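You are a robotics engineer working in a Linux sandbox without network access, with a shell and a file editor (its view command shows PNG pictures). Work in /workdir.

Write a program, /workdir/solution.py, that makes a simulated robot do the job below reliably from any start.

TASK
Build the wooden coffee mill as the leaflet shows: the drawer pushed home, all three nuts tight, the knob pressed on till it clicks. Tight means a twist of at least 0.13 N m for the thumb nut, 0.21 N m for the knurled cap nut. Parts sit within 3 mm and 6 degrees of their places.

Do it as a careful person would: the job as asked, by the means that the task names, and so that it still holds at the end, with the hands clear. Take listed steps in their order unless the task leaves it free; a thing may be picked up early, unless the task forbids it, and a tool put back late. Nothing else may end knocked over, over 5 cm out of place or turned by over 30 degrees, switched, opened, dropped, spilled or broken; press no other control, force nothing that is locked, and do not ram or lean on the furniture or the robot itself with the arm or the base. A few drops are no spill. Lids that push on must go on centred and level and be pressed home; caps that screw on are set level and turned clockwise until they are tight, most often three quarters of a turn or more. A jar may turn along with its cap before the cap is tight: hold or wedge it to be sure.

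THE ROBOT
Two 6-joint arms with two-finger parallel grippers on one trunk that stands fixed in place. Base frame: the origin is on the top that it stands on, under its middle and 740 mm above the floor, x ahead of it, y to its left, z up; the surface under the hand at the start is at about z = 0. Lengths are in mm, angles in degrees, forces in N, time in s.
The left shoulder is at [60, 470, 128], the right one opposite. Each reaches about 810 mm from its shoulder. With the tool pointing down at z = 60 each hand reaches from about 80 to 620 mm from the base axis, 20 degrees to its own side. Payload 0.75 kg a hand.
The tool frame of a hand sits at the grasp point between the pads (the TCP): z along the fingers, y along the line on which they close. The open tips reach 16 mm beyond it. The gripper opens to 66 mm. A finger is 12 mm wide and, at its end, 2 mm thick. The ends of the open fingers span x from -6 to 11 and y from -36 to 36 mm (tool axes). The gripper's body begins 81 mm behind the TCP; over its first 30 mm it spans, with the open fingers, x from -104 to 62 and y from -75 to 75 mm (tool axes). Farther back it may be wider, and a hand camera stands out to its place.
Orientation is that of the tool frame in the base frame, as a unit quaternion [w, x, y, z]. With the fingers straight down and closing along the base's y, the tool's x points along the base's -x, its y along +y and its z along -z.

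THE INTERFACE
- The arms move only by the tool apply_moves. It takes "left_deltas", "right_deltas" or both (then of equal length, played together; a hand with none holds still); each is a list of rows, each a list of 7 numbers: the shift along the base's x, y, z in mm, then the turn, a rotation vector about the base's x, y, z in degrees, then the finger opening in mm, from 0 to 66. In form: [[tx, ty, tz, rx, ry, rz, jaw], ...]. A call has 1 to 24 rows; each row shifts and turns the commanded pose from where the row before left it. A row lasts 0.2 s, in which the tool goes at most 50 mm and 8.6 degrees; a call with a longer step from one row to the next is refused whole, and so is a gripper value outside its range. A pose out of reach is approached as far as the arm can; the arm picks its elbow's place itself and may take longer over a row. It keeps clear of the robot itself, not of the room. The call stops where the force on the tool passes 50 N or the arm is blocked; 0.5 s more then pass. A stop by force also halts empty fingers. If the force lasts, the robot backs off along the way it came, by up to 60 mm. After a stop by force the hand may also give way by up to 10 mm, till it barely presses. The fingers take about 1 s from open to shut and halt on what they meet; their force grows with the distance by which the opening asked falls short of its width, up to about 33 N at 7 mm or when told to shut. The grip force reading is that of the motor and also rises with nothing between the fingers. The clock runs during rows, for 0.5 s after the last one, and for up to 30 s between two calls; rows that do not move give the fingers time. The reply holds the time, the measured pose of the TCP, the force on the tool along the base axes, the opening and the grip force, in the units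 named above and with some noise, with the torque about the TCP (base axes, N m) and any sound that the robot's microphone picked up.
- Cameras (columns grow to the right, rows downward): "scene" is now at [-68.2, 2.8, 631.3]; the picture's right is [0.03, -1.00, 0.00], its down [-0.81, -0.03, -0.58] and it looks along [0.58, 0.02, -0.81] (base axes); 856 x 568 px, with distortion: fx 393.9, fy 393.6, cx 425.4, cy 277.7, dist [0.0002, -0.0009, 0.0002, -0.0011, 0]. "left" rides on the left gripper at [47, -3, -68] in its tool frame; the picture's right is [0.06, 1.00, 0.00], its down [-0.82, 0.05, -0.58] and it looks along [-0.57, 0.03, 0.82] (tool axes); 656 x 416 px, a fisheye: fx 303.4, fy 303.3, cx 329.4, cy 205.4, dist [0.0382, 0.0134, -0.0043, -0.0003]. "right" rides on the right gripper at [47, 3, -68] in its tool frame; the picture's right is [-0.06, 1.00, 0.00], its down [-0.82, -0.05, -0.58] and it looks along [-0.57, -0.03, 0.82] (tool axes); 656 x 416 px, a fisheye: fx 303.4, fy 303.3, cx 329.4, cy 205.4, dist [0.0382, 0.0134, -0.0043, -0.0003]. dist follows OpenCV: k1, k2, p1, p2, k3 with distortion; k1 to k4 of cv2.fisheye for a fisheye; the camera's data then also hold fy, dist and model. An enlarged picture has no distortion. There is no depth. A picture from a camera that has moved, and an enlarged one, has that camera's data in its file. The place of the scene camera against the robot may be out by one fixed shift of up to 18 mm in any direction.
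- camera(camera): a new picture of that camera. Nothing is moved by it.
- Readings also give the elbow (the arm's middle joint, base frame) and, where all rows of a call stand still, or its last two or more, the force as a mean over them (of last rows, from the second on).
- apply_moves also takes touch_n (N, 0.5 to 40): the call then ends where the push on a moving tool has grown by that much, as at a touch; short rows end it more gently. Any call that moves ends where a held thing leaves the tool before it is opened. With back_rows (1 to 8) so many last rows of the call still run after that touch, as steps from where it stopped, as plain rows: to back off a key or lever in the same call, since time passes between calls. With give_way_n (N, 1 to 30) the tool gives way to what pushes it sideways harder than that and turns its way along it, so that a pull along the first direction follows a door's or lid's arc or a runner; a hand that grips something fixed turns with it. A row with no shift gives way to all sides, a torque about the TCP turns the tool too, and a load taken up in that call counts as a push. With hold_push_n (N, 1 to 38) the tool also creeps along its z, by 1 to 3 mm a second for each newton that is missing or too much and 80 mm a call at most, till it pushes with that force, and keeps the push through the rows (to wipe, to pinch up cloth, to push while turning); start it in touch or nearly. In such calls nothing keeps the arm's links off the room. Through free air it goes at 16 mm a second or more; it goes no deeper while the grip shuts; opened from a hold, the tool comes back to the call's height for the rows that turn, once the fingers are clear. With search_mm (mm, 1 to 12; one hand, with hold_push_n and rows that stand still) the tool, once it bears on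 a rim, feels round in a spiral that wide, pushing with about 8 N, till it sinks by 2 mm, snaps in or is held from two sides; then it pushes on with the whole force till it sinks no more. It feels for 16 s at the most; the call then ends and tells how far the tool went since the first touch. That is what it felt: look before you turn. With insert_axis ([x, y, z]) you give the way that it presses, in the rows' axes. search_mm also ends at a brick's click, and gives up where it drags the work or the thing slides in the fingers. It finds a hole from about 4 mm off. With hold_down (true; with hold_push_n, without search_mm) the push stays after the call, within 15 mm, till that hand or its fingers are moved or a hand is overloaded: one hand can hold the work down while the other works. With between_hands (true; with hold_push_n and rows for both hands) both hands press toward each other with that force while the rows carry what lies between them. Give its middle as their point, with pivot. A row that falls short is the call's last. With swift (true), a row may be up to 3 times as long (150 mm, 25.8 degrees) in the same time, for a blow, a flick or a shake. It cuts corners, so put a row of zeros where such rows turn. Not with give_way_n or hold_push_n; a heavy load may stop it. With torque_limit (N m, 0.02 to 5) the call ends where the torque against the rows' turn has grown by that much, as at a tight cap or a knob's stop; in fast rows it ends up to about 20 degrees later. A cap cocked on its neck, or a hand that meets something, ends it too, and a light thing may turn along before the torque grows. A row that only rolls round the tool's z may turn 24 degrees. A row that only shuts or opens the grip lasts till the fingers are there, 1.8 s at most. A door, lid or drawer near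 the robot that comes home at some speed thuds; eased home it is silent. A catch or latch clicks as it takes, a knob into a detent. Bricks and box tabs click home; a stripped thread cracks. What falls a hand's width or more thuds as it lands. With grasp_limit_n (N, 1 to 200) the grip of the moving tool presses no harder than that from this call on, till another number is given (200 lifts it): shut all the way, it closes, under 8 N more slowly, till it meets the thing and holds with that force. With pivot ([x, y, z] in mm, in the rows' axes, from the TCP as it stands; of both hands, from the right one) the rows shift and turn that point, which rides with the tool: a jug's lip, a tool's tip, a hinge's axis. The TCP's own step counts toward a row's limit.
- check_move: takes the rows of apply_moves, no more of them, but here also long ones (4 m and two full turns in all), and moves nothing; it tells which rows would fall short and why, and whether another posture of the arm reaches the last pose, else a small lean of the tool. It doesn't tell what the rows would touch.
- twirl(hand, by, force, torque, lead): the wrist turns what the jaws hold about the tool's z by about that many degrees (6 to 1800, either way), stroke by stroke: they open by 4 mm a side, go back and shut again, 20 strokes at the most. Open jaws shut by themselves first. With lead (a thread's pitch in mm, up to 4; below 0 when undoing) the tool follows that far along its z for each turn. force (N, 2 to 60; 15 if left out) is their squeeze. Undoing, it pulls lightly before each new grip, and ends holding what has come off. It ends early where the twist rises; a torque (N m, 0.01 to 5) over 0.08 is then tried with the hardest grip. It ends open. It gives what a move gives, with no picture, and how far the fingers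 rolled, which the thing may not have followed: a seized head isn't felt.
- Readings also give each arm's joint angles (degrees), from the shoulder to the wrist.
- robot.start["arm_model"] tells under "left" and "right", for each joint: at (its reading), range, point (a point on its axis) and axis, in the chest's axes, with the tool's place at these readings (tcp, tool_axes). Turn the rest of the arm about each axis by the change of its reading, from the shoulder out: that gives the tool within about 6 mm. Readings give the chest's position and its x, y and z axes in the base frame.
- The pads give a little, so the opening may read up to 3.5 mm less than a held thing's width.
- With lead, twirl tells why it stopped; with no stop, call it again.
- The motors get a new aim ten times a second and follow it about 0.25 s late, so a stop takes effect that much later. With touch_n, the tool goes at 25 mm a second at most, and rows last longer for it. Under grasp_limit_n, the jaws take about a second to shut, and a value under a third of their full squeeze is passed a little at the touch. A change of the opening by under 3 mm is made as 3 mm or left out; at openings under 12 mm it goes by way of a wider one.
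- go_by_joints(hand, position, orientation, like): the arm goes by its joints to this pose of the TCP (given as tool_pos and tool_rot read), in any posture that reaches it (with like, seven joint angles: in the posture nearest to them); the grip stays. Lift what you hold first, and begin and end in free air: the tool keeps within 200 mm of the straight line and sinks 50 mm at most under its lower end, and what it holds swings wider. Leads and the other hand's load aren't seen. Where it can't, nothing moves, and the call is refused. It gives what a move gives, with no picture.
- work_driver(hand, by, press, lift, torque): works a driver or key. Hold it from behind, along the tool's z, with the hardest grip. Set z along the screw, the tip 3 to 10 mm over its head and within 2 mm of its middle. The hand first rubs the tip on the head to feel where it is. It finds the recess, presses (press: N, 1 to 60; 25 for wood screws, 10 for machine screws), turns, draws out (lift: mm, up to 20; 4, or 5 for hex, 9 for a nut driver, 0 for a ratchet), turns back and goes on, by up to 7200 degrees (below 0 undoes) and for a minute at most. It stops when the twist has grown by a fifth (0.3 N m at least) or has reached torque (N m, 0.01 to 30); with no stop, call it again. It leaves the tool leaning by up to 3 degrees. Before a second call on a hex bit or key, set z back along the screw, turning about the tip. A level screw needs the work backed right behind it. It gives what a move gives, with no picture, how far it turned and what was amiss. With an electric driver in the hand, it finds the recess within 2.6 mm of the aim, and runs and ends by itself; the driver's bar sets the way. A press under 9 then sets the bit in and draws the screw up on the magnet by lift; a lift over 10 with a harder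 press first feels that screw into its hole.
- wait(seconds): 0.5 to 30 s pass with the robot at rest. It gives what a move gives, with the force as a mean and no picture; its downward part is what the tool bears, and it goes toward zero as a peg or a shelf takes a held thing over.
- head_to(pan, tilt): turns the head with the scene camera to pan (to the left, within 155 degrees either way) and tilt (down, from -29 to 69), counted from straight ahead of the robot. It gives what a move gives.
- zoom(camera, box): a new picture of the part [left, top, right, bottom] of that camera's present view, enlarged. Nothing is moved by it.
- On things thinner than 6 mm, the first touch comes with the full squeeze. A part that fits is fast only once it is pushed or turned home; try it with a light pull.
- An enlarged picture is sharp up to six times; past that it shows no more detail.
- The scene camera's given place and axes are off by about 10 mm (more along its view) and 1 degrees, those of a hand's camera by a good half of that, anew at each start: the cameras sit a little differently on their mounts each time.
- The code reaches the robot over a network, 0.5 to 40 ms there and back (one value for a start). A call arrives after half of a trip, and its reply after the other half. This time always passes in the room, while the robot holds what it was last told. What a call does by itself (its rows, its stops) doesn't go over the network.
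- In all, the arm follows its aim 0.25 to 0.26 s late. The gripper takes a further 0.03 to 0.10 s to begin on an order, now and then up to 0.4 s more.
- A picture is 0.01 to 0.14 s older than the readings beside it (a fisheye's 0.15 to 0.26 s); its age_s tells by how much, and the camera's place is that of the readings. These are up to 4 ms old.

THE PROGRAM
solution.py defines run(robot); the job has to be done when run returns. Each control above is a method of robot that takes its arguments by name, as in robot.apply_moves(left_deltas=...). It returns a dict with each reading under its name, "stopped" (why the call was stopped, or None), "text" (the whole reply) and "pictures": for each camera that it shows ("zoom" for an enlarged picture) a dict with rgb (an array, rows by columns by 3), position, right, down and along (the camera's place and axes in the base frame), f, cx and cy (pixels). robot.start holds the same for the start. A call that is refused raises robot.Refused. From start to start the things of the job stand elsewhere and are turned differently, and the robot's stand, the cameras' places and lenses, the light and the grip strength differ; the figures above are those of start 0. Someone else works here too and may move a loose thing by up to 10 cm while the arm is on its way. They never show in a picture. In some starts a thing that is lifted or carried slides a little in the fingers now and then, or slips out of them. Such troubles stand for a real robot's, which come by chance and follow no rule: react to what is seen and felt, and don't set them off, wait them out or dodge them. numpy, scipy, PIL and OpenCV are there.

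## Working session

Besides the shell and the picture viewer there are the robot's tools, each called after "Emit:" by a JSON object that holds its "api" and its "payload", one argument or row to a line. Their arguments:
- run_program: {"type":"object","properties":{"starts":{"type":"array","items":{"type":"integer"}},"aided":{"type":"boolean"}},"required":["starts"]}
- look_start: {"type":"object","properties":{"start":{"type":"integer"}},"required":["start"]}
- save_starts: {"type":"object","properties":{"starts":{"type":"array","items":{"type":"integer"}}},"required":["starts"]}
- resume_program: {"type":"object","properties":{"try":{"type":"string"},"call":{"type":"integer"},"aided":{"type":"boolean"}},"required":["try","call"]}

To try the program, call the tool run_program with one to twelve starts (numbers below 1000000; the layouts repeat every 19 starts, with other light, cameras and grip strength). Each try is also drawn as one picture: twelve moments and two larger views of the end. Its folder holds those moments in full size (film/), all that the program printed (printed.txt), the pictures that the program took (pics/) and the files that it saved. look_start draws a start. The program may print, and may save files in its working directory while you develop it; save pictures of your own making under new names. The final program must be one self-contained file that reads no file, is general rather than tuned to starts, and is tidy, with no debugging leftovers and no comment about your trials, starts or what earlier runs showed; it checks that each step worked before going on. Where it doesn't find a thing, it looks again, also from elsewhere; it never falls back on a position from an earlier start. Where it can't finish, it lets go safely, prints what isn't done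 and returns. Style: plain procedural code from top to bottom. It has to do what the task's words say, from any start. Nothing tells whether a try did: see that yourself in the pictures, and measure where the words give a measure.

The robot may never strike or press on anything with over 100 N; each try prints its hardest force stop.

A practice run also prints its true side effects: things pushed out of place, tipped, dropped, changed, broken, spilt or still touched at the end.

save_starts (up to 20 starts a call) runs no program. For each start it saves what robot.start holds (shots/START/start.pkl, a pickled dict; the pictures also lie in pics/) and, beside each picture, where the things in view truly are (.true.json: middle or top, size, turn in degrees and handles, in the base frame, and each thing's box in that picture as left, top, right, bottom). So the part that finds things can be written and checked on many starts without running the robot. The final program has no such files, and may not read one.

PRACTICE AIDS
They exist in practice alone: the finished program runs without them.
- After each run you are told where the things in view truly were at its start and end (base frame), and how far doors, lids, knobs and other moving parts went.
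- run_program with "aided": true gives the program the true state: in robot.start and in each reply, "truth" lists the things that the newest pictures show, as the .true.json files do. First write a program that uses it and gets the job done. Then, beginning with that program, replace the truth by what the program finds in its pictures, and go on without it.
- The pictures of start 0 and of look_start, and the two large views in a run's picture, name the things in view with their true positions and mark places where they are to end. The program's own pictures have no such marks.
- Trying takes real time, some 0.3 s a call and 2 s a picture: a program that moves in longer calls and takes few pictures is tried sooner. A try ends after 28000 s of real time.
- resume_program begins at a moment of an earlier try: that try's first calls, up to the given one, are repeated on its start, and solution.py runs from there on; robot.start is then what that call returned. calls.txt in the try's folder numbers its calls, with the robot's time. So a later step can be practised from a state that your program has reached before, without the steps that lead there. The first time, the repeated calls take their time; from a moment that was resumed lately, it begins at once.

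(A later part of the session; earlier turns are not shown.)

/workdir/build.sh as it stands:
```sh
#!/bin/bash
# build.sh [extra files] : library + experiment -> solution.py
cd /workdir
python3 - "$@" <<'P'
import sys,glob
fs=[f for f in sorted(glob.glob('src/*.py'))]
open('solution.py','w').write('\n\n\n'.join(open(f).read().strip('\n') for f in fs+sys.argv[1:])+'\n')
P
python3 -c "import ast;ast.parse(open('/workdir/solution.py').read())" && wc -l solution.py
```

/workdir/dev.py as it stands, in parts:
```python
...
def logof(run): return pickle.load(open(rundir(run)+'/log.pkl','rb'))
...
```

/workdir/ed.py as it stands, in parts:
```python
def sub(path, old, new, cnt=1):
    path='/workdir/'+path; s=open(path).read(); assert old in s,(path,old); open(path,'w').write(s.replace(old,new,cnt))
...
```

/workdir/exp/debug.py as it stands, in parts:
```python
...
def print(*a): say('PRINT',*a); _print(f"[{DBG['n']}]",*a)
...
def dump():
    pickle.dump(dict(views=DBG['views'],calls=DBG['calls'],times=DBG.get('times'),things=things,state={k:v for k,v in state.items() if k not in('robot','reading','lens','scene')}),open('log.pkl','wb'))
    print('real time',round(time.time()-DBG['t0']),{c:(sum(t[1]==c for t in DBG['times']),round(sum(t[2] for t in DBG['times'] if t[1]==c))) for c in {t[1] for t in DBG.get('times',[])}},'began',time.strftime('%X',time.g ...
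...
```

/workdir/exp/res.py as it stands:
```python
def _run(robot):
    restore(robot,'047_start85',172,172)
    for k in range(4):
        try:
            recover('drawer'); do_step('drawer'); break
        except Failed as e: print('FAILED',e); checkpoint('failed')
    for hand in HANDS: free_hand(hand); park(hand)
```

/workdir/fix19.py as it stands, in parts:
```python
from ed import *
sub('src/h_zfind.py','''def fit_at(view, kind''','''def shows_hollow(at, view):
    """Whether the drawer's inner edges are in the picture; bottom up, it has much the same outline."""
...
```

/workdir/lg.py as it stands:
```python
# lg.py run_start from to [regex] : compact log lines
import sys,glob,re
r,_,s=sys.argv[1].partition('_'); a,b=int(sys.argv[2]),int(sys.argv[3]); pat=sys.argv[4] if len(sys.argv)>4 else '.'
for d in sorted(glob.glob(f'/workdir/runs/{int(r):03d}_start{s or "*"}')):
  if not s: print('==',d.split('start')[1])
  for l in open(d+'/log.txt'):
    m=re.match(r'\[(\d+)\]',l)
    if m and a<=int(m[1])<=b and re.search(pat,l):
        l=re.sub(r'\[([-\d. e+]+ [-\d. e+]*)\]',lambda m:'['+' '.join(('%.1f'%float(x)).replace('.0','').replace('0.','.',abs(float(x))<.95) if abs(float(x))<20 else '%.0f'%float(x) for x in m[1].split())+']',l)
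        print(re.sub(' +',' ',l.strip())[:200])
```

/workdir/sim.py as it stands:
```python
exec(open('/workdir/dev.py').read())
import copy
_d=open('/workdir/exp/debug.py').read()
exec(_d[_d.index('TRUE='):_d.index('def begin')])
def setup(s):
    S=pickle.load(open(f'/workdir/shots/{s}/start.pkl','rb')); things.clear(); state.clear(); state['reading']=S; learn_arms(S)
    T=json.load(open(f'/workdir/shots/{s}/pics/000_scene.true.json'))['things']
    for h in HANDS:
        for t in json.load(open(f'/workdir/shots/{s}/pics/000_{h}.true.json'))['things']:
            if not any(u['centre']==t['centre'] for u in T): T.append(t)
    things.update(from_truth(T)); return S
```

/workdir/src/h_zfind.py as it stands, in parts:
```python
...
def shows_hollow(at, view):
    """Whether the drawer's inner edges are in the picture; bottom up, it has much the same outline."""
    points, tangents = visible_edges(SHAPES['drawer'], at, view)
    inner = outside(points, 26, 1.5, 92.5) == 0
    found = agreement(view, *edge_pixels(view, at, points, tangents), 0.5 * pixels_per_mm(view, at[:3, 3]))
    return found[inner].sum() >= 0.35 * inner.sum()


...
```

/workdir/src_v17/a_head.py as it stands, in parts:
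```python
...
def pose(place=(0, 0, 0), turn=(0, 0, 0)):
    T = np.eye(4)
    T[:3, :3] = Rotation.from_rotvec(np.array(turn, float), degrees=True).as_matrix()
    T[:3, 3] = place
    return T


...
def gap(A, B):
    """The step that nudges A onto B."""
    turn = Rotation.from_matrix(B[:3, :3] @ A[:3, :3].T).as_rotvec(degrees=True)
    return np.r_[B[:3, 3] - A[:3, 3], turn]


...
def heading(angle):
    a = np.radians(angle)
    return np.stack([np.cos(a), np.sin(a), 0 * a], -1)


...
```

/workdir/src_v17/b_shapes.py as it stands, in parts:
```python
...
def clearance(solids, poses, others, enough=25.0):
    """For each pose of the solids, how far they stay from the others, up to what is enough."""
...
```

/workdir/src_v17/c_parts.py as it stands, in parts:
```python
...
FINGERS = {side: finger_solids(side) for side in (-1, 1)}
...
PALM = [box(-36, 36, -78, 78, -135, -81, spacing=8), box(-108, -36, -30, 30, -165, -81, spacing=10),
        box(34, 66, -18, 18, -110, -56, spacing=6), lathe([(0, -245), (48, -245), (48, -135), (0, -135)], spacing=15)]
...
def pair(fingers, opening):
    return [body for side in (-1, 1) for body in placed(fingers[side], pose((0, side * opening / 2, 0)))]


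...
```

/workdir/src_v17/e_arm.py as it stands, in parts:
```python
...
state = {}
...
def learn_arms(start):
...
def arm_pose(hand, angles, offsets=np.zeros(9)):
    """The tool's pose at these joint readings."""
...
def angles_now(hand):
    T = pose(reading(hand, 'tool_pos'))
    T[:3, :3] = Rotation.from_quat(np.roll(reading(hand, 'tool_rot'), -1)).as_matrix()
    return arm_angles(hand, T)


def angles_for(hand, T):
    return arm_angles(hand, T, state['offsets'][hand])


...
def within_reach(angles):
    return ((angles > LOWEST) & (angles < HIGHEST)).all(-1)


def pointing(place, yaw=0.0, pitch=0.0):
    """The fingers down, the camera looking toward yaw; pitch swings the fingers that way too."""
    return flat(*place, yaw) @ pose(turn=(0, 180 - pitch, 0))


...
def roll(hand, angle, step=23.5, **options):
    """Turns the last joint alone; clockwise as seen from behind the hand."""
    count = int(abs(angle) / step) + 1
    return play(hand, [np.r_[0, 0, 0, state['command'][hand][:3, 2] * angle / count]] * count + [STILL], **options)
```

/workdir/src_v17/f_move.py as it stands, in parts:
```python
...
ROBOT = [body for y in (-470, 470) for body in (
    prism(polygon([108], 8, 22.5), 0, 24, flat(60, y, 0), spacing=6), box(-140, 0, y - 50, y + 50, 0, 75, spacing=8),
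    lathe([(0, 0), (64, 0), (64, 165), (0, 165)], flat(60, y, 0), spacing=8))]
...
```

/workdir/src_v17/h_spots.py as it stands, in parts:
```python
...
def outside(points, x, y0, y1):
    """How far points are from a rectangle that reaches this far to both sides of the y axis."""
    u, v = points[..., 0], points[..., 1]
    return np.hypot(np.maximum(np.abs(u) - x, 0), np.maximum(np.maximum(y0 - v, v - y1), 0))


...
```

Emit:
{"api": "resume_program", "payload": {
  "try": "047_start85",
  "call": 172,
  "aided": true
}}

```text
start 85: the program ran to its end; ended at 686 s after 175 calls; force stops 0; side effects: none; picture: runs/048_start85/film.png
truly, at the start (base frame, mm): mill case middle [392.0, 51.0, 76.0], turned 171.0 degrees; burr shaft middle [208.0, 332.0, 53.0], turned -87.0 degrees; ring burr middle [314.0, 450.0, 7.0], turned -11.0 degrees; mill hopper middle [353.0, 314.0, 23.0], turned 166.0 degrees; bearing bridge middle [257.0, 227.0, 3.0], turned 170.0 degrees; nylon collar middle [146.0, 106.0, 4.0], turned 67.0 degrees; notched wheel middle [452.0, -217.0, 2.0], turned 36.0 degrees; mill crank middle [229.0, 81.0, 10.0], turned -35.0 degrees; mill drawer middle [71.0, -265.0, 18.0], turned 170.0 degrees; thumb nut middle [291.0, 518.0, 4.0], turned 13.0 degrees; thumb nut middle [73.0, 132.0, 4.0], turned 102.0 degrees; knurled cap nut middle [292.0, -216.0, 7.0], turned 141.0 degrees; crank knob middle [339.0, -67.0, 12.0], turned -97.0 degrees; shaft block middle [387.0, 188.0, 25.0], turned -89.0 degrees; leaflet middle [607.0, 37.0, 130.0], turned -90.0 degrees
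truly, at the end (base frame, mm): mill case middle [172.0, -26.0, 76.0], turned 85.0 degrees; burr shaft middle [208.0, 332.0, 53.0], turned -87.0 degrees; ring burr middle [314.0, 450.0, 7.0], turned -11.0 degrees; mill hopper middle [353.0, 314.0, 23.0], turned 166.0 degrees; bearing bridge middle [257.0, 227.0, 3.0], turned 170.0 degrees; nylon collar middle [146.0, 106.0, 4.0], turned 67.0 degrees; notched wheel middle [452.0, -217.0, 2.0], turned 36.0 degrees; mill crank middle [94.0, 240.0, 10.0], turned -96.0 degrees; mill drawer middle [205.0, -28.0, 26.0], turned -94.0 degrees; thumb nut middle [291.0, 518.0, 4.0], turned 13.0 degrees; thumb nut middle [73.0, 132.0, 4.0], turned 102.0 degrees; knurled cap nut middle [292.0, -216.0, 7.0], turned 141.0 degrees; crank knob middle [347.0, -153.0, 12.0], turned 170.0 degrees; shaft block middle [387.0, 188.0, 25.0], turned -89.0 degrees
[197] FAILED the fingers do not get round the drawer
[212] FAILED the fingers do not get round the drawer
[304] FAILED the drawer is not home
[346] FAILED the drawer is not home
[347] END shaft [359.8  -4.7 -81. ] yaw 0.0 tilt 0 @347 ring [ 486.6 -100.   -88.5] yaw 84.0 tilt 0 @347 hopper [ 354.5 -150.7  -80. ] yaw 0.0 tilt 0 @347 bridge [ 259.4  -62.6 -136. ] yaw 85.0 tilt 0 @347 collar [ 129.2   37.4 -146.3] yaw 0.0 tilt 0 @347 wheel [-165.9 -295.6 -159. ] yaw 0.0 tilt 0 @347 crank [ 238.2   66.4 -169. ] yaw 119.0 tilt 0 @347 thumb nut+ [  98.8  112.4 -146. ] yaw 0.0 tilt 0 @347 cap nut [-178.8 -136.1 -182.4] yaw 0.0 tilt 0 @347 knob [-151.3 -254.7 -182.6] yaw 0.0 tilt 84 @347 drawer [ 0.9 -9.  -4. ] yaw 1.0 tilt 180 @347
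[347] real time 663 {'head_to': (1, 1), 'zoom': (34, 36), 'camera': (24, 26), 'go_by_joints': (6, 5), 'apply_moves': (110, 227)} began 06:05:54
```

```bash
cd /workdir && python3 lg.py 48_85 172 235 | cut -c1-170
```

```text
[173] fit drawer share 0.01 moved [-2.4 -3.2 -.4 1 .2 -.7] 0.3s
[174] fit drawer share 0.03 moved [-34 -21 9 -36 47 -3.4] 1.1s
[175] move right 8 cmd [134 114 21] got [130 113 20] at [164 -99 214] F [-3.1 -8.3 -3.2] gap 0.0
[176] move right 3 cmd [0 0 0] got [1.2 1.4 .1] at [165 -97 214] F [-1.7 -6.1 -3.8] gap 66.0
[177] fit mix share 0.33 moved [.1 -.1 -2 -.3 -.4 -.2] 0.8s
[177] fit mix share 0.33 moved [-0 -.1 -2 -.3 -.3 -.1] 1.7s
[178] move right 15 cmd [110 -378 12.6] got [120 -373 15.3] at [285 -470 230] F [7.3 .9 2.8] gap 66.0
[181] fit drawer share 0.26 moved [-56 10.9 -1.2 -.1 .1 -82] 2.0s
[181] fit drawer share 0.15 moved [53 9.1 -.8 0 -.1 100] 1.7s
[181] fit drawer share 0.39 moved [-56 10.8 -2.5 -1.2 1.2 -81] 1.8s
[181] fit drawer share 0.16 moved [-76 -5.1 .7 -.1 .2 -80] 1.7s
[181] FIT_AT scene drawer [98 -302] 0.14 [41 -324 38] 178
[182] move right 12 cmd [-248 184 -108] got [-256 180 -106] at [29 -290 124] F [-.1 1.7 4.5] gap 66.0
[184] fit drawer share 0.32 moved [-32 26 .9 -.7 .1 -82] 1.6s
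[184] fit drawer share 0.17 moved [57 18.5 -3.5 .1 -0 100] 1.6s
[184] fit drawer share 0.42 moved [-31 26 -.8 -1.6 1.6 -82] 1.4s
[184] fit drawer share 0.15 moved [-52 9.1 -.1 -.1 0 -81] 1.6s
[184] FIT_AT right drawer [74 -319] 0.16 [42 -325 .9] 1
[186] move right 26 cmd [182 -125 65] got [186 -122 59] at [215 -412 183] F [-.9 .4 -4.5] gap 66.0
[188] fit drawer share 0.24 moved [-33 28 -2.2 -.1 -.2 -82] 1.7s
[188] fit drawer share 0.19 moved [5.7 29 -3.2 .2 .3 -84] 1.7s
[188] fit drawer share 0.37 moved [-31 27 -1.2 -.9 .3 -82] 1.6s
[188] fit drawer share 0.16 moved [-28 -10.7 -.4 -.3 -0 -82] 1.7s
[188] FIT_AT right drawer [74 -319] 0.23 [41 -323 -2.2] 0
[188] relay drawer inf 4.267338614312516 ['right'] [-3 -216 0] 1.2074182697257333e-06
[189] move right 20 cmd [-82 104 -103] got [-83 103 -99] at [132 -309 84] F [4.9 5.8 -.1] gap 66.0
[190] fit drawer share 0.44 moved [2 -1.2 3.1 -.2 .4 -.5] 0.3s
[191] move right 3 cmd [-5.9 -2.6 -23] got [-5.5 -3.1 -21] at [126 -312 63] F [1.2 .8 5] gap 66.0
[192] fit drawer share 0.50 moved [-.5 .1 .3 -.3 .6 -.1] 0.3s
[193] move right 5 cmd [-2.5 .1 -11.8] got [-2.7 1.6 -11.9] at [124 -311 51] F [1.4 1.4 4.8] gap 66.0
[194] move right 5 cmd [-3.1 -2 -11.5] got [-2.1 -1.7 -11.7] at [122 -312 40] F [2.1 2.1 3.2] gap 66.0
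[195] move right 5 cmd [-3.2 -.7 -8] got [-1.6 -.6 -4.3] at [120 -313 35] F [1.7 .2 5.3] gap 66.0
[196] move right 5 cmd [-2 -.3 -5] got [0 0 0] at [120 -313 35] F [1.6 .3 5.1] gap 66.0
[197] PRINT FAILED the fingers do not get round the drawer
[197] CHECKPOINT failed resume at 197 437.0
[198] move right 8 cmd [16.7 3.1 54] got [15.3 2.5 51] at [135 -310 86] F [0 1 -5.8] gap 66.0
[199] move right 12 cmd [31 213 128] got [31 213 128] at [167 -97 214] F [-2.2 -8.6 -4.2] gap 66.0
[200] fit mix share 0.33 moved [-.3 .6 -2 -.2 -.1 .3] 0.9s
[200] fit mix share 0.33 moved [-.3 .6 -2 -.2 -.1 .3] 1.4s
[201] move right 12 cmd [-154 -202 -88] got [-153 -199 -86] at [13.5 -297 128] F [-.8 8.2 -.3] gap 66.0
[202] fit drawer share 0.28 moved [-.8 -2.1 -.1 -.1 -.1 .2] 0.3s
[202] relay drawer inf 6.739712756615107 ['right'] [63 -204 0] 0.0
[204] move right 27 cmd [114 -16.2 -43] got [116 -15.9 -41] at [129 -313 87] F [4.2 6.4 1.7] gap 66.0
[205] fit drawer share 0.30 moved [-.9 1.7 2.2 .1 1 .1] 0.3s
[206] move right 3 cmd [-7.5 .3 -24] got [-4.9 .4 -21] at [124 -312 66] F [1.3 .2 4.9] gap 66.0
[207] fit drawer share 0.32 moved [-.2 -.3 0 .1 .3 .1] 0.4s
[208] move right 5 cmd [-4.5 -.8 -11.1] got [-5.2 -.8 -11.7] at [119 -313 54] F [1.5 .5 4] gap 66.0
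[209] move right 5 cmd [-3 -.5 -11.6] got [-3.2 .3 -12] at [116 -313 42] F [.3 2.3 3.9] gap 66.0
[210] move right 5 cmd [-2.5 -1.1 -8.4] got [-.5 -.7 -3.2] at [115 -314 39] F [1.4 .7 4.3] gap 66.0
[211] move right 5 cmd [-2.3 -.7 -6.1] got [0 0 0] at [115 -314 39] F [1.3 1.5 4.8] gap 66.0
[212] PRINT FAILED the fingers do not get round the drawer
[212] CHECKPOINT failed resume at 212 473.1
[213] move right 8 cmd [17.5 3.1 54] got [15.6 2.7 51] at [131 -311 89] F [-1 .9 -5.9] gap 66.0
[214] move right 18 cmd [35 214 125] got [35 213 124] at [166 -98 213] F [-1.7 -8.6 -2.8] gap 66.0
[215] fit mix share 0.33 moved [0 -0.9 -1.9 -.3 -.2 -.1] 1.1s
[215] fit mix share 0.33 moved [0 -0.9 -1.9 -.3 -.2 -.1] 2.3s
[216] move right 12 cmd [-156 -203 -85] got [-157 -200 -81] at [9.5 -298 132] F [-1.9 7.2 .9] gap 66.0
[217] fit drawer share 0.29 moved [-.4 -.2 .8 -.3 -.5 -.2] 0.3s
[217] relay drawer inf 7.431935429940011 ['right'] [269 -378 0] 0.0
[218] move right 6 cmd [120 -13.9 -46] got [123 -12.1 -43] at [132 -310 89] F [.8 2 4.1] gap 66.0
[219] fit drawer share 0.54 moved [1.5 .6 -.9 -0 .5 .1] 0.4s
[220] move right 3 cmd [-5.3 -1.1 -26] got [-2.5 -1.5 -26] at [130 -312 63] F [1.9 1.2 5.1] gap 66.0
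[221] fit drawer share 0.58 moved [.2 .2 .1 .1 .4 0] 0.3s
[222] move right 5 cmd [-4.9 -.2 -11] got [-5.7 -.6 -11.2] at [124 -312 51] F [.1 1.2 5.9] gap 66.0
[223] move right 5 cmd [-2.9 -.1 -11.7] got [-2.4 .5 -12.7] at [122 -312 39] F [1.9 -.2 4.7] gap 66.0
[224] move right 5 cmd [-3.1 -1 -7.3] got [-3.4 -1.5 -6.6] at [118 -313 32] F [2 .9 4.6] gap 66.0
[225] move right 4 cmd [-.4 .4 -3] got [-.6 1.4 -3.2] at [118 -312 29] F [1.2 .1 4.2] gap 66.0
[226] move right 3 cmd [0 0 0] got [0 -.1 -0] at [118 -312 29] F [-.5 .6 4.5] gap 55.1 {'grasp_limit_n': 200}
[227] move right 5 cmd [4.1 4.2 33] got [.5 -.4 28] at [118 -312 56] F [-.7 .4 -9.1] gap 55.1
[228] fit drawer share 0.72 moved [-.3 .2 .3 .1 -.3 .6] 0.3s
[229] move right 13 cmd [178 -1.4 -7] got [178 5 -2.7] at [296 -307 54] F [1.2 1.9 3.4] gap 55.1
[230] move right 5 cmd [1.2 -.7 -12] got [1.9 -1 -14] at [298 -308 40] F [.4 0 2.5] gap 55.1
[231] move right 5 cmd [-1 .7 -9.6] got [.8 .8 -7.2] at [299 -308 33] F [1.4 2.1 6.8] gap 55.1
[232] move right 5 cmd [-2 .1 -4.5] got [-.1 .7 -3.1] at [299 -307 30] F [4 3.5 7.2] gap 55.1
[233] move right 4 cmd [-2.1 -2.2 -2.7] got [-.1 0 -.3] at [299 -307 29] F [1.2 -.1 10.7] gap 55.1
```

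```bash
cd /workdir && python3 - <<'E'
from ed import *
sub('src/h_zfind.py',"inner = outside(points, 26, 1.5, 92.5) == 0","inner = (outside(points, 26, 1.5, 92.5) == 0) & (points[:, 2] > 30)")
E
./build.sh exp/debug.py exp/full.py exp/res.py && python3 chk.py
```

```text
2797 solution.py
unused ['finger_solids', 'finger_screen', 'Image', 'begin', 'again']
```

Emit:
{"api": "resume_program", "payload": {
  "try": "047_start85",
  "call": 172,
  "aided": true
}}

```text
start 85: the program ran to its end; ended at 515 s after 68 calls; force stops 0; side effects: none; picture: runs/049_start85/film.png
truly, at the start (base frame, mm): mill case middle [392.0, 51.0, 76.0], turned 171.0 degrees; burr shaft middle [208.0, 332.0, 53.0], turned -87.0 degrees; ring burr middle [314.0, 450.0, 7.0], turned -11.0 degrees; mill hopper middle [353.0, 314.0, 23.0], turned 166.0 degrees; bearing bridge middle [257.0, 227.0, 3.0], turned 170.0 degrees; nylon collar middle [146.0, 106.0, 4.0], turned 67.0 degrees; notched wheel middle [452.0, -217.0, 2.0], turned 36.0 degrees; mill crank middle [229.0, 81.0, 10.0], turned -35.0 degrees; mill drawer middle [71.0, -265.0, 18.0], turned 170.0 degrees; thumb nut middle [291.0, 518.0, 4.0], turned 13.0 degrees; thumb nut middle [73.0, 132.0, 4.0], turned 102.0 degrees; knurled cap nut middle [292.0, -216.0, 7.0], turned 141.0 degrees; crank knob middle [339.0, -67.0, 12.0], turned -97.0 degrees; shaft block middle [387.0, 188.0, 25.0], turned -89.0 degrees; leaflet middle [607.0, 37.0, 130.0], turned -90.0 degrees
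truly, at the end (base frame, mm): mill case middle [184.0, -30.0, 76.0], turned 83.0 degrees; burr shaft middle [208.0, 332.0, 53.0], turned -87.0 degrees; ring burr middle [314.0, 450.0, 7.0], turned -11.0 degrees; mill hopper middle [353.0, 314.0, 23.0], turned 166.0 degrees; bearing bridge middle [257.0, 227.0, 3.0], turned 170.0 degrees; nylon collar middle [146.0, 106.0, 4.0], turned 67.0 degrees; notched wheel middle [452.0, -217.0, 2.0], turned 36.0 degrees; mill crank middle [94.0, 240.0, 10.0], turned -96.0 degrees; mill drawer middle [73.0, -321.0, 16.0], turned 98.0 degrees; thumb nut middle [291.0, 518.0, 4.0], turned 13.0 degrees; thumb nut middle [73.0, 132.0, 4.0], turned 102.0 degrees; knurled cap nut middle [292.0, -216.0, 7.0], turned 141.0 degrees; crank knob middle [347.0, -153.0, 12.0], turned 170.0 degrees; shaft block middle [387.0, 188.0, 25.0], turned -89.0 degrees
[195] FAILED the fingers do not get round the drawer
[209] FAILED the fingers do not get round the drawer
[225] FAILED the fingers do not get round the drawer
[238] FAILED the fingers do not get round the drawer
[240] END shaft [362.2  20.3 -81. ] yaw 0.0 tilt 0 @240 ring [492.3 -70.5 -88.5] yaw 86.0 tilt 0 @240 hopper [ 362.  -125.8  -80. ] yaw 0.0 tilt 0 @240 bridge [ 264.   -41.1 -136. ] yaw 87.0 tilt 0 @240 collar [ 130.4   54.3 -146.3] yaw 0.0 tilt 0 @240 wheel [-152.9 -288.8 -159. ] yaw 0.0 tilt 0 @240 crank [ 237.    87.7 -169. ] yaw 121.0 tilt 0 @240 thumb nut+ [  97.3  129.9 -146. ] yaw 0.0 tilt 0 @240 cap nut [-171.5 -129.9 -182.4] yaw 0.0 tilt 0 @240 knob [-142.2 -246.1 -182.6] yaw 0.0 tilt 84 @240 drawer [-302.4   98.7  -14. ] yaw 15.0 tilt 178 @240
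[240] real time 171 {'zoom': (14, 15), 'camera': (7, 8), 'head_to': (1, 1), 'apply_moves': (30, 77), 'go_by_joints': (16, 8)} began 06:21:30
```

```bash
cd /workdir && python3 lg.py 49_85 181 226 | cut -c1-230 | grep -v "fit mix"; grep -n "ROBOT =" -A8 src/*.py; grep -n "def creep" -A32 src/f_move.py; grep -n "def forearm_room" -A14 src/*.py
```

```text
[181] fit drawer share 0.27 moved [-58 10.7 -1.7 -0 -0 -82] 2.0s
[181] fit drawer share 0.15 moved [51 9 -.9 0 -0 100] 1.8s
[181] fit drawer share 0.41 moved [-59 10.9 -2.4 -1.3 1.2 -81] 1.9s
[181] FIT_AT scene drawer [100 -302] 0.30 [41 -324 38] 178
[182] move right 12 cmd [-248 183 -108] got [-256 178 -107] at [29 -290 123] F [-.1 1.7 3.8] gap 66.0
[184] fit drawer share 0.32 moved [-32 25 .7 -.7 .1 -82] 1.7s
[184] fit drawer share 0.16 moved [57 18.3 -3.7 .2 0 100] 1.7s
[184] fit drawer share 0.42 moved [-31 25 -.8 -1.7 1.7 -82] 1.6s
[184] FIT_AT right drawer [74 -319] 0.31 [44 -325 39] 178
[184] relay drawer inf 131.32333279460013 ['right'] [59 -239 40] 180.0
[185] move right 13 cmd [83 -27 -54] got [88 -24 -53] at [117 -314 70] F [1.3 2.1 4.7] gap 66.0
[186] fit drawer share 0.48 moved [.4 1 -.4 -.4 .1 .2] 0.3s
[187] move right 3 cmd [-17.9 -2 -18.4] got [-15.6 -2 -18.4] at [101 -316 51] F [2 .5 5.5] gap 66.0
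[188] fit drawer share 0.54 moved [-.2 .2 .2 -.2 .1 -0] 0.3s
[189] TEXT right hand out of reach, approached as far as the arm can: row 3 (row 3: the arm would meet the robot's body; short by 3.0 mm and 0.0 degrees)
[191] move right 5 cmd [-9 -1.1 -7.9] got [-5 -1 -4.3] at [96 -317 47] F [-4.5 -4.1 1.5] gap 66.0
[192] TEXT right hand out of reach, approached as far as the arm can: row 3 (row 3: the arm would meet the robot's body; short by 3.0 mm and 0.0 degrees)
[194] move right 5 cmd [-11.2 -2.5 -10.2] got [-1.4 .5 -3.3] at [95 -316 44] F [-3.5 -3.9 1.9] gap 66.0
[195] PRINT FAILED the fingers do not get round the drawer
[195] CHECKPOINT failed resume at 195 418.4
[196] move right 8 cmd [38 6.1 42] got [37 7.6 39] at [132 -309 83] F [-2.1 -1.5 -5.7] gap 66.0
[197] move right 14 cmd [34 211 139] got [34 210 133] at [167 -98 216] F [.8 .2 -4.2] gap 66.0
[199] move right 10 cmd [-117 -249 -55] got [-118 -246 -46] at [49 -345 170] F [-.4 4.9 3.1] gap 66.0
[200] fit drawer share 0.40 moved [-.8 -.2 .5 0 -.2 -.2] 0.3s
[200] relay drawer inf 133.2154378780185 ['right'] [51 -178 40] 180.0
[201] move right 17 cmd [60 32 -99] got [63 30 -97] at [112 -315 74] F [1.7 1.2 3.4] gap 66.0
[202] fit drawer share 0.43 moved [-.8 -.3 .1 .2 -.3 0] 0.3s
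[203] move right 3 cmd [-17.9 -2.1 -18.6] got [-16.2 -1.3 -19.3] at [96 -316 55] F [2.3 .2 4.5] gap 66.0
[204] fit drawer share 0.46 moved [-.2 -0 -.1 .1 -0 -0] 0.3s
[205] move right 5 cmd [-8.9 -2.1 -8] got [-4.1 -.4 -5] at [92 -316 50] F [1.7 .9 4.7] gap 66.0
[206] TEXT right hand out of reach, approached as far as the arm can: row 1 (row 1: the arm would meet the robot's body; short by 3.0 mm and 0.0 degrees)
[208] move right 5 cmd [-9 -2.7 -7.7] got [-0 .2 -.3] at [92 -316 49] F [-3.8 -3.6 2.1] gap 66.0
[209] PRINT FAILED the fingers do not get round the drawer
[209] CHECKPOINT failed resume at 209 449.2
[210] move right 8 cmd [38 5.6 42] got [37 6.1 39] at [129 -310 89] F [-.2 -.7 -5.8] gap 66.0
[211] move right 20 cmd [38 212 133] got [37 212 125] at [165 -98 214] F [.5 .9 -5] gap 66.0
[213] move right 10 cmd [-120 -250 -55] got [-117 -248 -43] at [48 -347 171] F [-.2 5.4 3.4] gap 66.0
[214] fit drawer share 0.41 moved [1.5 .5 -.4 -.1 .1 0] 0.4s
[214] relay drawer inf 133.50394217197274 ['right'] [59 -239 40] 180.0
[215] move right 16 cmd [69 37 -100] got [69 34 -101] at [117 -312 70] F [-3.8 -3.7 2.5] gap 66.0
[216] fit drawer share 0.49 moved [0.9 .5 -.1 -.1 .3 -.3] 0.3s
[217] move right 3 cmd [-22 -6.9 -20] got [-17.5 -3.4 -19] at [100 -316 51] F [2.4 1.3 2.6] gap 66.0
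[218] fit drawer share 0.55 moved [-.6 -.9 0 -.1 .3 .3] 0.3s
[219] TEXT right hand out of reach, approached as far as the arm can: row 3 (row 3: the arm would meet the robot's body; short by 3.0 mm and 0.0 degrees)
[221] move right 5 cmd [-8.4 -1.6 -8.4] got [-3.9 -.5 -4.9] at [96 -316 46] F [-3.6 -2.8 .8] gap 66.0
[222] TEXT right hand out of reach, approached as far as the arm can: row 4 (row 4: the arm would meet the robot's body; short by 3.0 mm and 0.0 degrees)
[224] move right 5 cmd [-11.4 -3.5 -9.8] got [-1.6 .4 -3.2] at [94 -316 43] F [-3.5 -3.7 1.1] gap 66.0
[225] PRINT FAILED the fingers do not get round the drawer
[225] CHECKPOINT failed resume at 225 481.9
[226] move right 8 cmd [38 5.8 42] got [36 5.8 38] at [131 -310 81] F [-2 .4 -6.5] gap 66.0
src/f_move.py:7:ROBOT = [body for y in (-470, 470) for body in (
src/f_move.py-8-    prism(polygon([108], 8, 22.5), 0, 24, flat(60, y, 0), spacing=6), box(-140, 0, y - 50, y + 50, 0, 75, spacing=8),
src/f_move.py-9-    lathe([(0, 0), (64, 0), (64, 165), (0, 165)], flat(60, y, 0), spacing=8))]
src/f_move.py-10-ROBOT += [lathe([(0, 0), (54, 0), (54, 8), (49, 8), (49, 50), (42, 75), (0, 75)], spacing=6),
src/f_move.py-11-          lathe([(0, 0), *[(25, z) for z in range(0, 621, 20)], (0, 620)], pose((0, 0, 40), (0, -19, 0)), spacing=8)]
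src/f_move.py-12-SIDE_WALLS = [box(-1000, 1000, 660, 900, 0, 900, at=flat(0, 0, 0, yaw), spacing=200) for yaw in (0, 180)]
src/f_move.py-13-BACK_WALLS = [box(-1200, 1200, 203, 600, 0, 900, at=flat(0, 0, 0, yaw), spacing=200) for yaw in (-3.5, 3.5)]
src/f_move.py-14-
src/f_move.py-15-
156:def creep(hand, T, direction, within=1.0, longest=12.0, give=7.0):
157-    """Closes in on T along the direction in ever shorter steps, and keeps to the line meanwhile.
158-
159-    The arm is a spring: where it is held up by so many mm, it eases off again. Returns how far it is short.
160-    """
161-    def short():
162-        return (T[:3, 3] - tool_now(hand)[:3, 3]) @ direction
163-
164-    lag = 0.0
165-    for _ in range(40):
166-        before = short()
167-        if before < within:
168-            break
169-        step = min(longest, max(0.7 * before, min(before, 3.0), lag / 2))
170-        stopped = glide(hand, pose((step - before) * direction) @ T, max(step / 3, 1.5))['stopped']
171-        lag = max(0.0, lag + step - before + short())
172-        if stopped or lag > give and before - short() < 0.3 * step or -direction @ reading(hand, 'ft_force') > 32:
173-            relax(hand)
174-            break
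175-    return short()
176-
177-
178-def rise(hand, height, direction=Z):
179-    """Moves the tool straight away by at least this much."""
180-    goal = pose((height + 3) * direction) @ tool_now(hand)
181-    for _ in range(4):
182-        if (goal[:3, 3] - tool_now(hand)[:3, 3]) @ direction > 6:
183-            glide(hand, goal, 8.0)
184-
185-
186-def back_off(hand, length):
187-    rise(hand, length, -tool_now(hand)[:3, 2])
188-
src/f_move.py:79:def forearm_room(hand, poses, others, enough):
src/f_move.py-80-    """How far the forearm stays from the others, for each pose of the tool."""
src/f_move.py-81-    angles, wrists = angles_for(hand, poses), poses @ pose(-state['links'][2] * Z)
src/f_move.py-82-    wrists[:, :3, :3] = euler('ZY', (angles[:, 0], angles[:, 1] + angles[:, 2]))
src/f_move.py-83-    return clearance(FOREARM, wrists, others, enough)
src/f_move.py-84-
src/f_move.py-85-
src/f_move.py-86-def raised(hand, angles, height, radius=np.inf):
src/f_move.py-87-    """The same pose at least this high, drawn in toward the shoulder as far as that needs, and to within the radius."""
src/f_move.py-88-    T = tool_at(hand, angles)
src/f_move.py-89-    T[2, 3] = max(T[2, 3], height)
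src/f_move.py-90-    inward = unit((state['shoulder'][hand] - T[:3, 3]) * [1, 1, 0])
src/f_move.py-91-    T[:3, 3] += max(stretch(angles) - radius, 0) * inward
src/f_move.py-92-    while angles_for(hand, T)[2] < min(angles[2], 35) - 1:
src/f_move.py-93-        T[:3, 3] += 5 * inward
```

```bash
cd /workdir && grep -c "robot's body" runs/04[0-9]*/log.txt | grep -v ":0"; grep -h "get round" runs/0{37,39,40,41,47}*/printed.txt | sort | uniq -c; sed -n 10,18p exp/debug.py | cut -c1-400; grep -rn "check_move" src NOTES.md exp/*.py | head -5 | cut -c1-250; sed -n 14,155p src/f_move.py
```

```text
runs/040_start63/log.txt:1
runs/041_start63/log.txt:1
runs/046_start1/log.txt:2
runs/047_start82/log.txt:3
runs/049_start85/log.txt:6
      1 [132] Trying again, as the fingers do not get round the drawer.
      1 [138] Trying again, as the fingers do not get round the drawer.
      1 [140] Trying again, as the fingers do not get round the drawer.
      1 [141] Trying again, as the fingers do not get round the drawer.
      1 [152] Trying again, as the fingers do not get round the drawer.
      1 [623] Trying again, as the fingers do not get round the collar.
def ask(control,**k):
    t=time.time(); r=_ask(control,**k); DBG['n']+=1; DBG.setdefault('times',[]).append((DBG['n'],control,time.time()-t,r.get('clock')))
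    for t in r.get('truth',[]) if isinstance(r.get('truth'),list) else []: DBG['truth'][t['name']]=t; DBG['truths']=[u for u in DBG.get('truths',[]) if u['name']!=t['name'] or t['name']=='thumb nut' and size(np.subtract(u['centre'],t['centre']))>15]+[t]
    DBG['calls'].append((DBG['n'],control,k,{a:b for a,b in r.items() if a not in('pictures','text','truth')}))
    if 'left_tool_pos' in r and control!='camera': DBG['lastmove']=DBG['n']-DBG.get('skew',0)
    if r['stopped']: say('STOPPED',control,r['stopped'])
    extra=[l for l in r['text'].split('\n') if l.split(':')[0] not in robot_keys()]
    if extra and control not in('zoom','camera'): say('TEXT',' | '.join(extra)[:400])
    return r
exp/e18.py:5:    r=robot.check_move(left_deltas=[[0,0,0,0,0,0,66]]); print(r)
exp/e18.py:6:    r=robot.check_move(left_deltas=[[900,0,0,0,0,0,66]]); print(r)
exp/e20.py:14:            r=robot.check_move(left_deltas=[[*gap(A,B),40] for A,B in zip(P,P[1:])])
exp/e33.py:17:        try: r=robot.check_move(right_deltas=rows)['text']


class Failed(Exception):
    """A step could not be done."""


class Lost(Failed):
    """The whole table has been searched for a thing in vain."""


def place_of(name):
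    thing = things[name]
    if 'seat' in thing:
        return things['case']['at'] @ thing['seat']
    if 'held' in thing:
        return tool_now(thing['held'][0]) @ thing['held'][1]
    return thing.get('at')


def note_place(name, **where):
    things[name] = dict(kind=things[name]['kind'], **where)


def note_lost(name):
    note_place(name, near=place_of(name)[:3, 3])


def shape_of(name):
    return SHAPES[things[name]['kind']]


def solids_around(*but):
    """Everything that stands on the table or sits in the mill."""
    return [body for name, thing in things.items() if name not in but and ('at' in thing or 'seat' in thing)
            for body in placed(shape_of(name), place_of(name))]


def held_by(hand):
    return next((name for name, thing in things.items() if thing.get('held', [None])[0] == hand), None)


def opening_of(hand):
    return max(reading(hand, 'finger_gap'), state['jaw'][hand])


def other(hand):
    return HANDS[1 - HANDS.index(hand)]


def missing(names):
    return [name for name in names if place_of(name) is None]


def walls():
    """Where the room's walls may be: beside the robot, and behind the leaflet, about parallel to it."""
    return SIDE_WALLS + ([] if missing(['leaflet']) else placed(BACK_WALLS, place_of('leaflet')))


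def obstacles(hand):
    """What the hand has to keep clear of. A part that isn't found yet may stand anywhere on the table."""
    level = 100 if missing(['shaft']) else 40 if missing(SEATS) else 0
    return (solids_around() + ROBOT + walls() + placed(TABLE, pose(level * Z))
            + placed(hand_solids(opening_of(other(hand))), tool_now(other(hand))))


def forearm_room(hand, poses, others, enough):
    """How far the forearm stays from the others, for each pose of the tool."""
    angles, wrists = angles_for(hand, poses), poses @ pose(-state['links'][2] * Z)
    wrists[:, :3, :3] = euler('ZY', (angles[:, 0], angles[:, 1] + angles[:, 2]))
    return clearance(FOREARM, wrists, others, enough)


def raised(hand, angles, height, radius=np.inf):
    """The same pose at least this high, drawn in toward the shoulder as far as that needs, and to within the radius."""
    T = tool_at(hand, angles)
    T[2, 3] = max(T[2, 3], height)
    inward = unit((state['shoulder'][hand] - T[:3, 3]) * [1, 1, 0])
    T[:3, 3] += max(stretch(angles) - radius, 0) * inward
    while angles_for(hand, T)[2] < min(angles[2], 35) - 1:
        T[:3, 3] += 5 * inward
    found = angles_for(hand, T)
    found[5] = angles[5] + wrap(found[5] - angles[5])
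    return np.clip(found, np.minimum(LOWEST, angles), np.maximum(HIGHEST, angles))


def route(hand, goal):
    """Joint angles from here to the goal: the lowest way up, across and down that keeps clear of everything."""
    start, name = angles_now(hand), held_by(hand)
    moving = hand_solids(opening_of(hand)) + (placed(shape_of(name), things[name]['held'][1]) if name else [])
    others, ways = obstacles(hand), []
    lowest = min(tool_at(hand, angles)[2, 3] for angles in (start, goal))
    for radius, height in itertools.product((np.inf, 320, 240), (0, *np.arange(lowest + 20, 400, 30))):
        way = [start, raised(hand, start, height), raised(hand, start, height, radius),
               raised(hand, goal, height, radius), raised(hand, goal, height), goal]
        way = way[:1] + [b for a, b in zip(way, way[1:]) if size(b - a) > 0.01 or b is goal]
        samples = np.vstack([np.linspace(a, b, int(np.abs(b - a).max() / 2.5) + 2) for a, b in zip(way, way[1:])])
        poses = tool_at(hand, samples)
        room = np.minimum(clearance(moving, poses, others, 35.0), forearm_room(hand, poses, others, 35.0))
        need = 30.0
        for end in (0, -1):
            need = np.minimum(need, room[end] - 2 + 0.2 * np.linalg.norm(poses[:, :3, 3] - poses[end, :3, 3], axis=1))
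        if (room >= need).all():
            return way
        if (room > np.minimum(need - 5, 3)).all():
            ways.append(((room - need).min(), way))
    if not ways:
        raise Failed(f'the {hand} arm finds no way')
    return max(ways, key=lambda entry: entry[0])[1]


def travel(hand, T):
    """Takes the tool through free air to about this pose."""
    for _ in range(3):
        way = route(hand, angles_for(hand, T))
        if follow(hand, way, 30.0 if held_by(hand) else 42.0, keep=0.6)['stopped']:
            break
        miss = gap(tool_now(hand), T)
        if size(miss[:3]) < 25 and size(miss[3:]) < 8:
            return
    raise Failed(f'the {hand} arm does not get through')


def glide(hand, T, step=15.0):
    """Moves the tool to this pose on a straight line, by so many mm a row."""
    start = tool_now(hand)
    move = gap(start, T)
    count = int(max(size(move[:3]) / step, size(move[3:]) / 5)) + 1
    way = angles_for(hand, np.array([nudge(start, move * k / count) for k in range(count + 1)]))
    way[:, 5] = np.clip(np.unwrap(way[:, 5], period=360), LOWEST[5] - 4, HIGHEST[5] + 4)
    return follow(hand, way)


def settle(hand, T, direction=Z, within=0.7, tries=5):
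    """Corrects the tool's pose until it lies on the line through T that has this direction."""
    for _ in range(tries):
        miss = gap(tool_now(hand), T)
        along = miss[:3] @ direction
        if size(miss[:3] - along * direction) < within and abs(along) < 2.5 and size(miss[3:]) < 1:
            break
        glide(hand, pose(-np.clip(along, -1.5, 1.5) * direction) @ T, 5.0)
```

```bash
cd /workdir && cat exp/e33.py; cat > an55.py <<'E'
exec(open('sim.py').read())
setup(1016)
def tool(c,h): 
    r=c[3]; T=pose(r[h+'_tool_pos']); T[:3,:3]=Rotation.from_quat(np.roll(r[h+'_tool_rot'],-1)).as_matrix(); return T
for run,ns in (('49_85',[194,208,224]),('48_85',[196,211,225]),('47_85',[194]),('47_82',[128,131]),('41_63',[139,140])):
    L=logof(run)
    for c in L['calls']:
        if c[0] in ns and 'right_tool_pos' in c[3]:
            T=tool(c,'right')[None]; g=c[3]['right_finger_gap']
            print(run,c[0],T[0,:3,3],'z',T[0,:3,2],'x',T[0,:3,0],g)
            for nm,S in [('palm%d'%i,[p]) for i,p in enumerate(PALM)]+[('fing',pair(FINGERS,g))]:
                print('    ',nm,[round(float(clearance(S,T,[b],80.)[0])) for b in ROBOT[:3]+ROBOT[6:]],end='')
            print()
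E
python3 an55.py
```

```text
def run(robot):
    state.update(robot=robot, reading=robot.start, head=np.eye(4), clicked=False, done=[], tried={})
    learn_arms(robot.start)
    rng=np.random.default_rng(0); out=[]; t0=time.time(); hand='right'; now=tool_now(hand)
    while len(out)<900 and time.time()-t0<420:
        T=pointing((rng.uniform(-260,200),rng.uniform(-200,60),rng.uniform(15,260)),rng.uniform(0,360),rng.choice([0,0,15,30,-30,45]))
        q=angles_for(hand,T)
        if not within_reach(q): continue
        room=clearance(hand_solids(66),T[None],ROBOT,100.)[0]
        if not 0<room<90: continue
        q1=q.copy(); q1[0]=q[0]-45 if T[0,3]>-40 else q[0]
        A=pose((0,-130,0))@T
        if not within_reach(angles_for(hand,A)): continue
        qs=np.linspace(angles_now(hand),angles_for(hand,pointing((260,-400,200))),3).tolist()+np.linspace(angles_for(hand,pointing((260,-400,200))),angles_for(hand,A),7)[1:].tolist()
        P=list(arm_pose(hand,np.array(qs)))+[T]
        rows=[[*map(float,gap(a,b)),66.] for a,b in zip(P,P[1:])]
        try: r=robot.check_move(right_deltas=rows)['text']
        except robot.Refused as e: r='REFUSED '+str(e)
        out.append((T,q,room,r))
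    pickle.dump(out,open('body.pkl','wb')); print(len(out),sum('body' in o[3] for o in out))
    for o in [o for o in out if 'body' in o[3]][:2]+[o for o in out if 'body' not in o[3]][:2]: print(o[3][:400])
49_85 194 [  95.7 -319.6   42. ] z [-0.67 -0.12 -0.73] x [-0.72 -0.14  0.68] 66.0
     palm0 [70, 80, 48, 80, 80]     palm1 [78, 80, 80, 80, 80]     palm2 [80, 80, 69, 80, 80]     palm3 [80, 80, 80, 80, 80]     fing [11, 80, 43, 80, 80]
49_85 208 [  92.4 -319.4   47.4] z [-0.67 -0.11 -0.74] x [ 0.72  0.14 -0.67] 66.0
     palm0 [73, 80, 44, 80, 80]     palm1 [80, 80, 52, 80, 80]     palm2 [70, 80, 80, 80, 80]     palm3 [80, 80, 80, 80, 80]     fing [13, 80, 37, 80, 80]
49_85 224 [  95.2 -319.3   41.1] z [-0.67 -0.12 -0.73] x [-0.72 -0.14  0.68] 66.0
     palm0 [69, 80, 47, 80, 80]     palm1 [76, 80, 80, 80, 80]     palm2 [80, 80, 69, 80, 80]     palm3 [80, 80, 80, 80, 80]     fing [11, 80, 43, 80, 80]
48_85 196 [ 121.3 -316.3   32.9] z [-0.27 -0.06 -0.96] x [-0.94 -0.17  0.28] 66.0
     palm0 [80, 80, 35, 80, 80]     palm1 [80, 80, 80, 80, 80]     palm2 [80, 80, 65, 80, 80]     palm3 [80, 80, 78, 80, 80]     fing [18, 80, 42, 80, 80]
48_85 211 [ 116.7 -316.8   36.2] z [-0.29 -0.06 -0.95] x [ 0.94  0.18 -0.3 ] 66.0
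     palm0 [80, 80, 33, 80, 80]     palm1 [80, 80, 45, 80, 80]     palm2 [80, 80, 80, 80, 80]     palm3 [80, 80, 76, 80, 80]     fing [18, 80, 35, 80, 80]
48_85 225 [ 118.8 -315.3   26.4] z [-0.3  -0.07 -0.95] x [-0.93 -0.18  0.31] 66.0
     palm0 [80, 80, 36, 80, 80]     palm1 [80, 80, 80, 80, 80]     palm2 [75, 80, 66, 80, 80]     palm3 [80, 80, 80, 80, 80]     fing [16, 80, 43, 80, 80]
47_85 194 [ 120.6 -315.    28.3] z [-0.28 -0.07 -0.96] x [-0.94 -0.18  0.29] 66.0
     palm0 [80, 80, 36, 80, 80]     palm1 [80, 80, 80, 80, 80]     palm2 [77, 80, 66, 80, 80]     palm3 [80, 80, 79, 80, 80]     fing [17, 80, 43, 80, 80]
47_82 128 [ 156.5 -326.3   44.6] z [ 0.12  0.08 -0.99] x [-0.92 -0.37 -0.15] 66.0
     palm0 [80, 80, 25, 80, 80]     palm1 [80, 80, 80, 80, 80]     palm2 [66, 80, 33, 80, 80]     palm3 [80, 80, 42, 80, 80]     fing [42, 80, 41, 80, 80]
47_82 131 [ 156.3 -326.8   41.1] z [ 0.12  0.08 -0.99] x [-0.92 -0.37 -0.14] 66.0
     palm0 [80, 80, 24, 80, 80]     palm1 [80, 80, 80, 80, 80]     palm2 [63, 80, 33, 80, 80]     palm3 [80, 80, 42, 80, 80]     fing [40, 80, 41, 80, 80]
41_63 139 [ 156.2 -326.2   45.8] z [ 0.14  0.08 -0.99] x [-0.92 -0.35 -0.16] 66.0
     palm0 [80, 80, 22, 80, 80]     palm1 [80, 80, 80, 80, 80]     palm2 [66, 80, 33, 80, 80]     palm3 [80, 80, 41, 80, 80]     fing [41, 80, 39, 80, 80]
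41_63 140 [ 156.2 -326.2   45.8] z [ 0.14  0.08 -0.99] x [-0.92 -0.35 -0.16] 66.0
     palm0 [80, 80, 22, 80, 80]     palm1 [80, 80, 80, 80, 80]     palm2 [66, 80, 33, 80, 80]     palm3 [80, 80, 41, 80, 80]     fing [41, 80, 39, 80, 80]
```

```bash
cd /workdir && cat > exp/e60.py <<'E'
def run(robot):
    state.update(robot=robot, reading=robot.start, head=np.eye(4), clicked=False, done=[], tried={})
    learn_arms(robot.start)
    rng=np.random.default_rng(0); out=[]; t0=time.time(); hand='right'; S=state['shoulder'][hand]*[1,1,0]
    while len(out)<500 and time.time()-t0<300:
        b=rng.uniform(0,125); z=rng.uniform(14,80); yaw=rng.uniform(0,360); p=rng.choice([0,0,15,-15,30,-30,45,-45]); jaw=float(rng.choice([66,40,25]))
        Ts=np.array([pointing(S+r*heading(b)+z*Z,yaw,p) for r in np.arange(240,110,-7)])
        q=angles_for(hand,Ts); ok=within_reach(q)&(np.abs(q[:,5]-q[0,5])<60); n=len(Ts) if ok.all() else ok.argmin()
        if n<5: continue
        Ts=Ts[:n]
        qs=np.linspace(angles_now(hand),q[0],6)
        P=list(arm_pose(hand,qs))+list(Ts[1:])
        rows=[[*map(float,gap(a,b)),jaw] for a,b in zip(P,P[1:])]
        try: r=robot.check_move(right_deltas=rows)['text']
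        except robot.Refused as e: r='REFUSED '+str(e)
        out.append((Ts,jaw,r))
    pickle.dump(out,open('body.pkl','wb')); print(len(out),sum('body' in o[2] for o in out))
    for o in [o for o in out if 'body' in o[2]][:2]+[o for o in out if 'body' not in o[2]][:2]: print(o[2][:400])
E
./build.sh exp/debug.py exp/e60.py
```

```text
2771 solution.py
```

Emit:
{"api": "run_program", "payload": {
  "starts": [9],
  "aided": true
}}

```text
start 9: the program ran to its end; ended at 1 s after 500 calls; force stops 0; side effects: none; picture: runs/050_start9/film.png
truly, at the start (base frame, mm): mill case middle [392.0, 51.0, 76.0], turned 171.0 degrees; burr shaft middle [208.0, 332.0, 53.0], turned -87.0 degrees; ring burr middle [314.0, 450.0, 7.0], turned -11.0 degrees; mill hopper middle [353.0, 314.0, 23.0], turned 166.0 degrees; bearing bridge middle [257.0, 227.0, 3.0], turned 170.0 degrees; nylon collar middle [146.0, 106.0, 4.0], turned 67.0 degrees; notched wheel middle [452.0, -217.0, 2.0], turned 36.0 degrees; mill crank middle [229.0, 81.0, 10.0], turned -35.0 degrees; mill drawer middle [71.0, -265.0, 18.0], turned 170.0 degrees; thumb nut middle [291.0, 518.0, 4.0], turned 13.0 degrees; thumb nut middle [73.0, 132.0, 4.0], turned 102.0 degrees; knurled cap nut middle [292.0, -216.0, 7.0], turned 141.0 degrees; crank knob middle [339.0, -67.0, 12.0], turned -97.0 degrees; shaft block middle [387.0, 188.0, 25.0], turned -89.0 degrees; leaflet middle [607.0, 37.0, 130.0], turned -90.0 degrees
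truly, at the end (base frame, mm): mill case middle [392.0, 51.0, 76.0], turned 171.0 degrees; burr shaft middle [208.0, 332.0, 53.0], turned -87.0 degrees; ring burr middle [314.0, 450.0, 7.0], turned -11.0 degrees; mill hopper middle [353.0, 314.0, 23.0], turned 166.0 degrees; bearing bridge middle [257.0, 227.0, 3.0], turned 170.0 degrees; nylon collar middle [146.0, 106.0, 4.0], turned 67.0 degrees; notched wheel middle [452.0, -217.0, 2.0], turned 36.0 degrees; mill crank middle [229.0, 81.0, 10.0], turned -35.0 degrees; mill drawer middle [71.0, -265.0, 18.0], turned 170.0 degrees; thumb nut middle [291.0, 518.0, 4.0], turned 13.0 degrees; thumb nut middle [73.0, 132.0, 4.0], turned 102.0 degrees; knurled cap nut middle [292.0, -216.0, 7.0], turned 141.0 degrees; crank knob middle [339.0, -67.0, 12.0], turned -97.0 degrees; shaft block middle [387.0, 188.0, 25.0], turned -89.0 degrees; leaflet middle [607.0, 37.0, 130.0], turned -90.0 degrees
[0] 500 488
[0] right hand would fall short: row 16, 17, 18, 19, 20, 21, 22, 23 (row 16: the arm would meet the robot's body; short by 8.0 mm and 0.0 degrees; no clear posture reaches the last pose from here)
[0] right hand would fall short: row 3, 4, 5, 6, 7, 8, 9, 10, 11, 12, 13, 14, 15, 16, 17, 18, 19, 20, 21, 22, 23 (row 3: the arm would meet the robot's body; short by 27.0 mm and 12.0 degrees; no clear posture reaches the last pose from here)
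[0] every row is in reach
[0] every row is in reach
```

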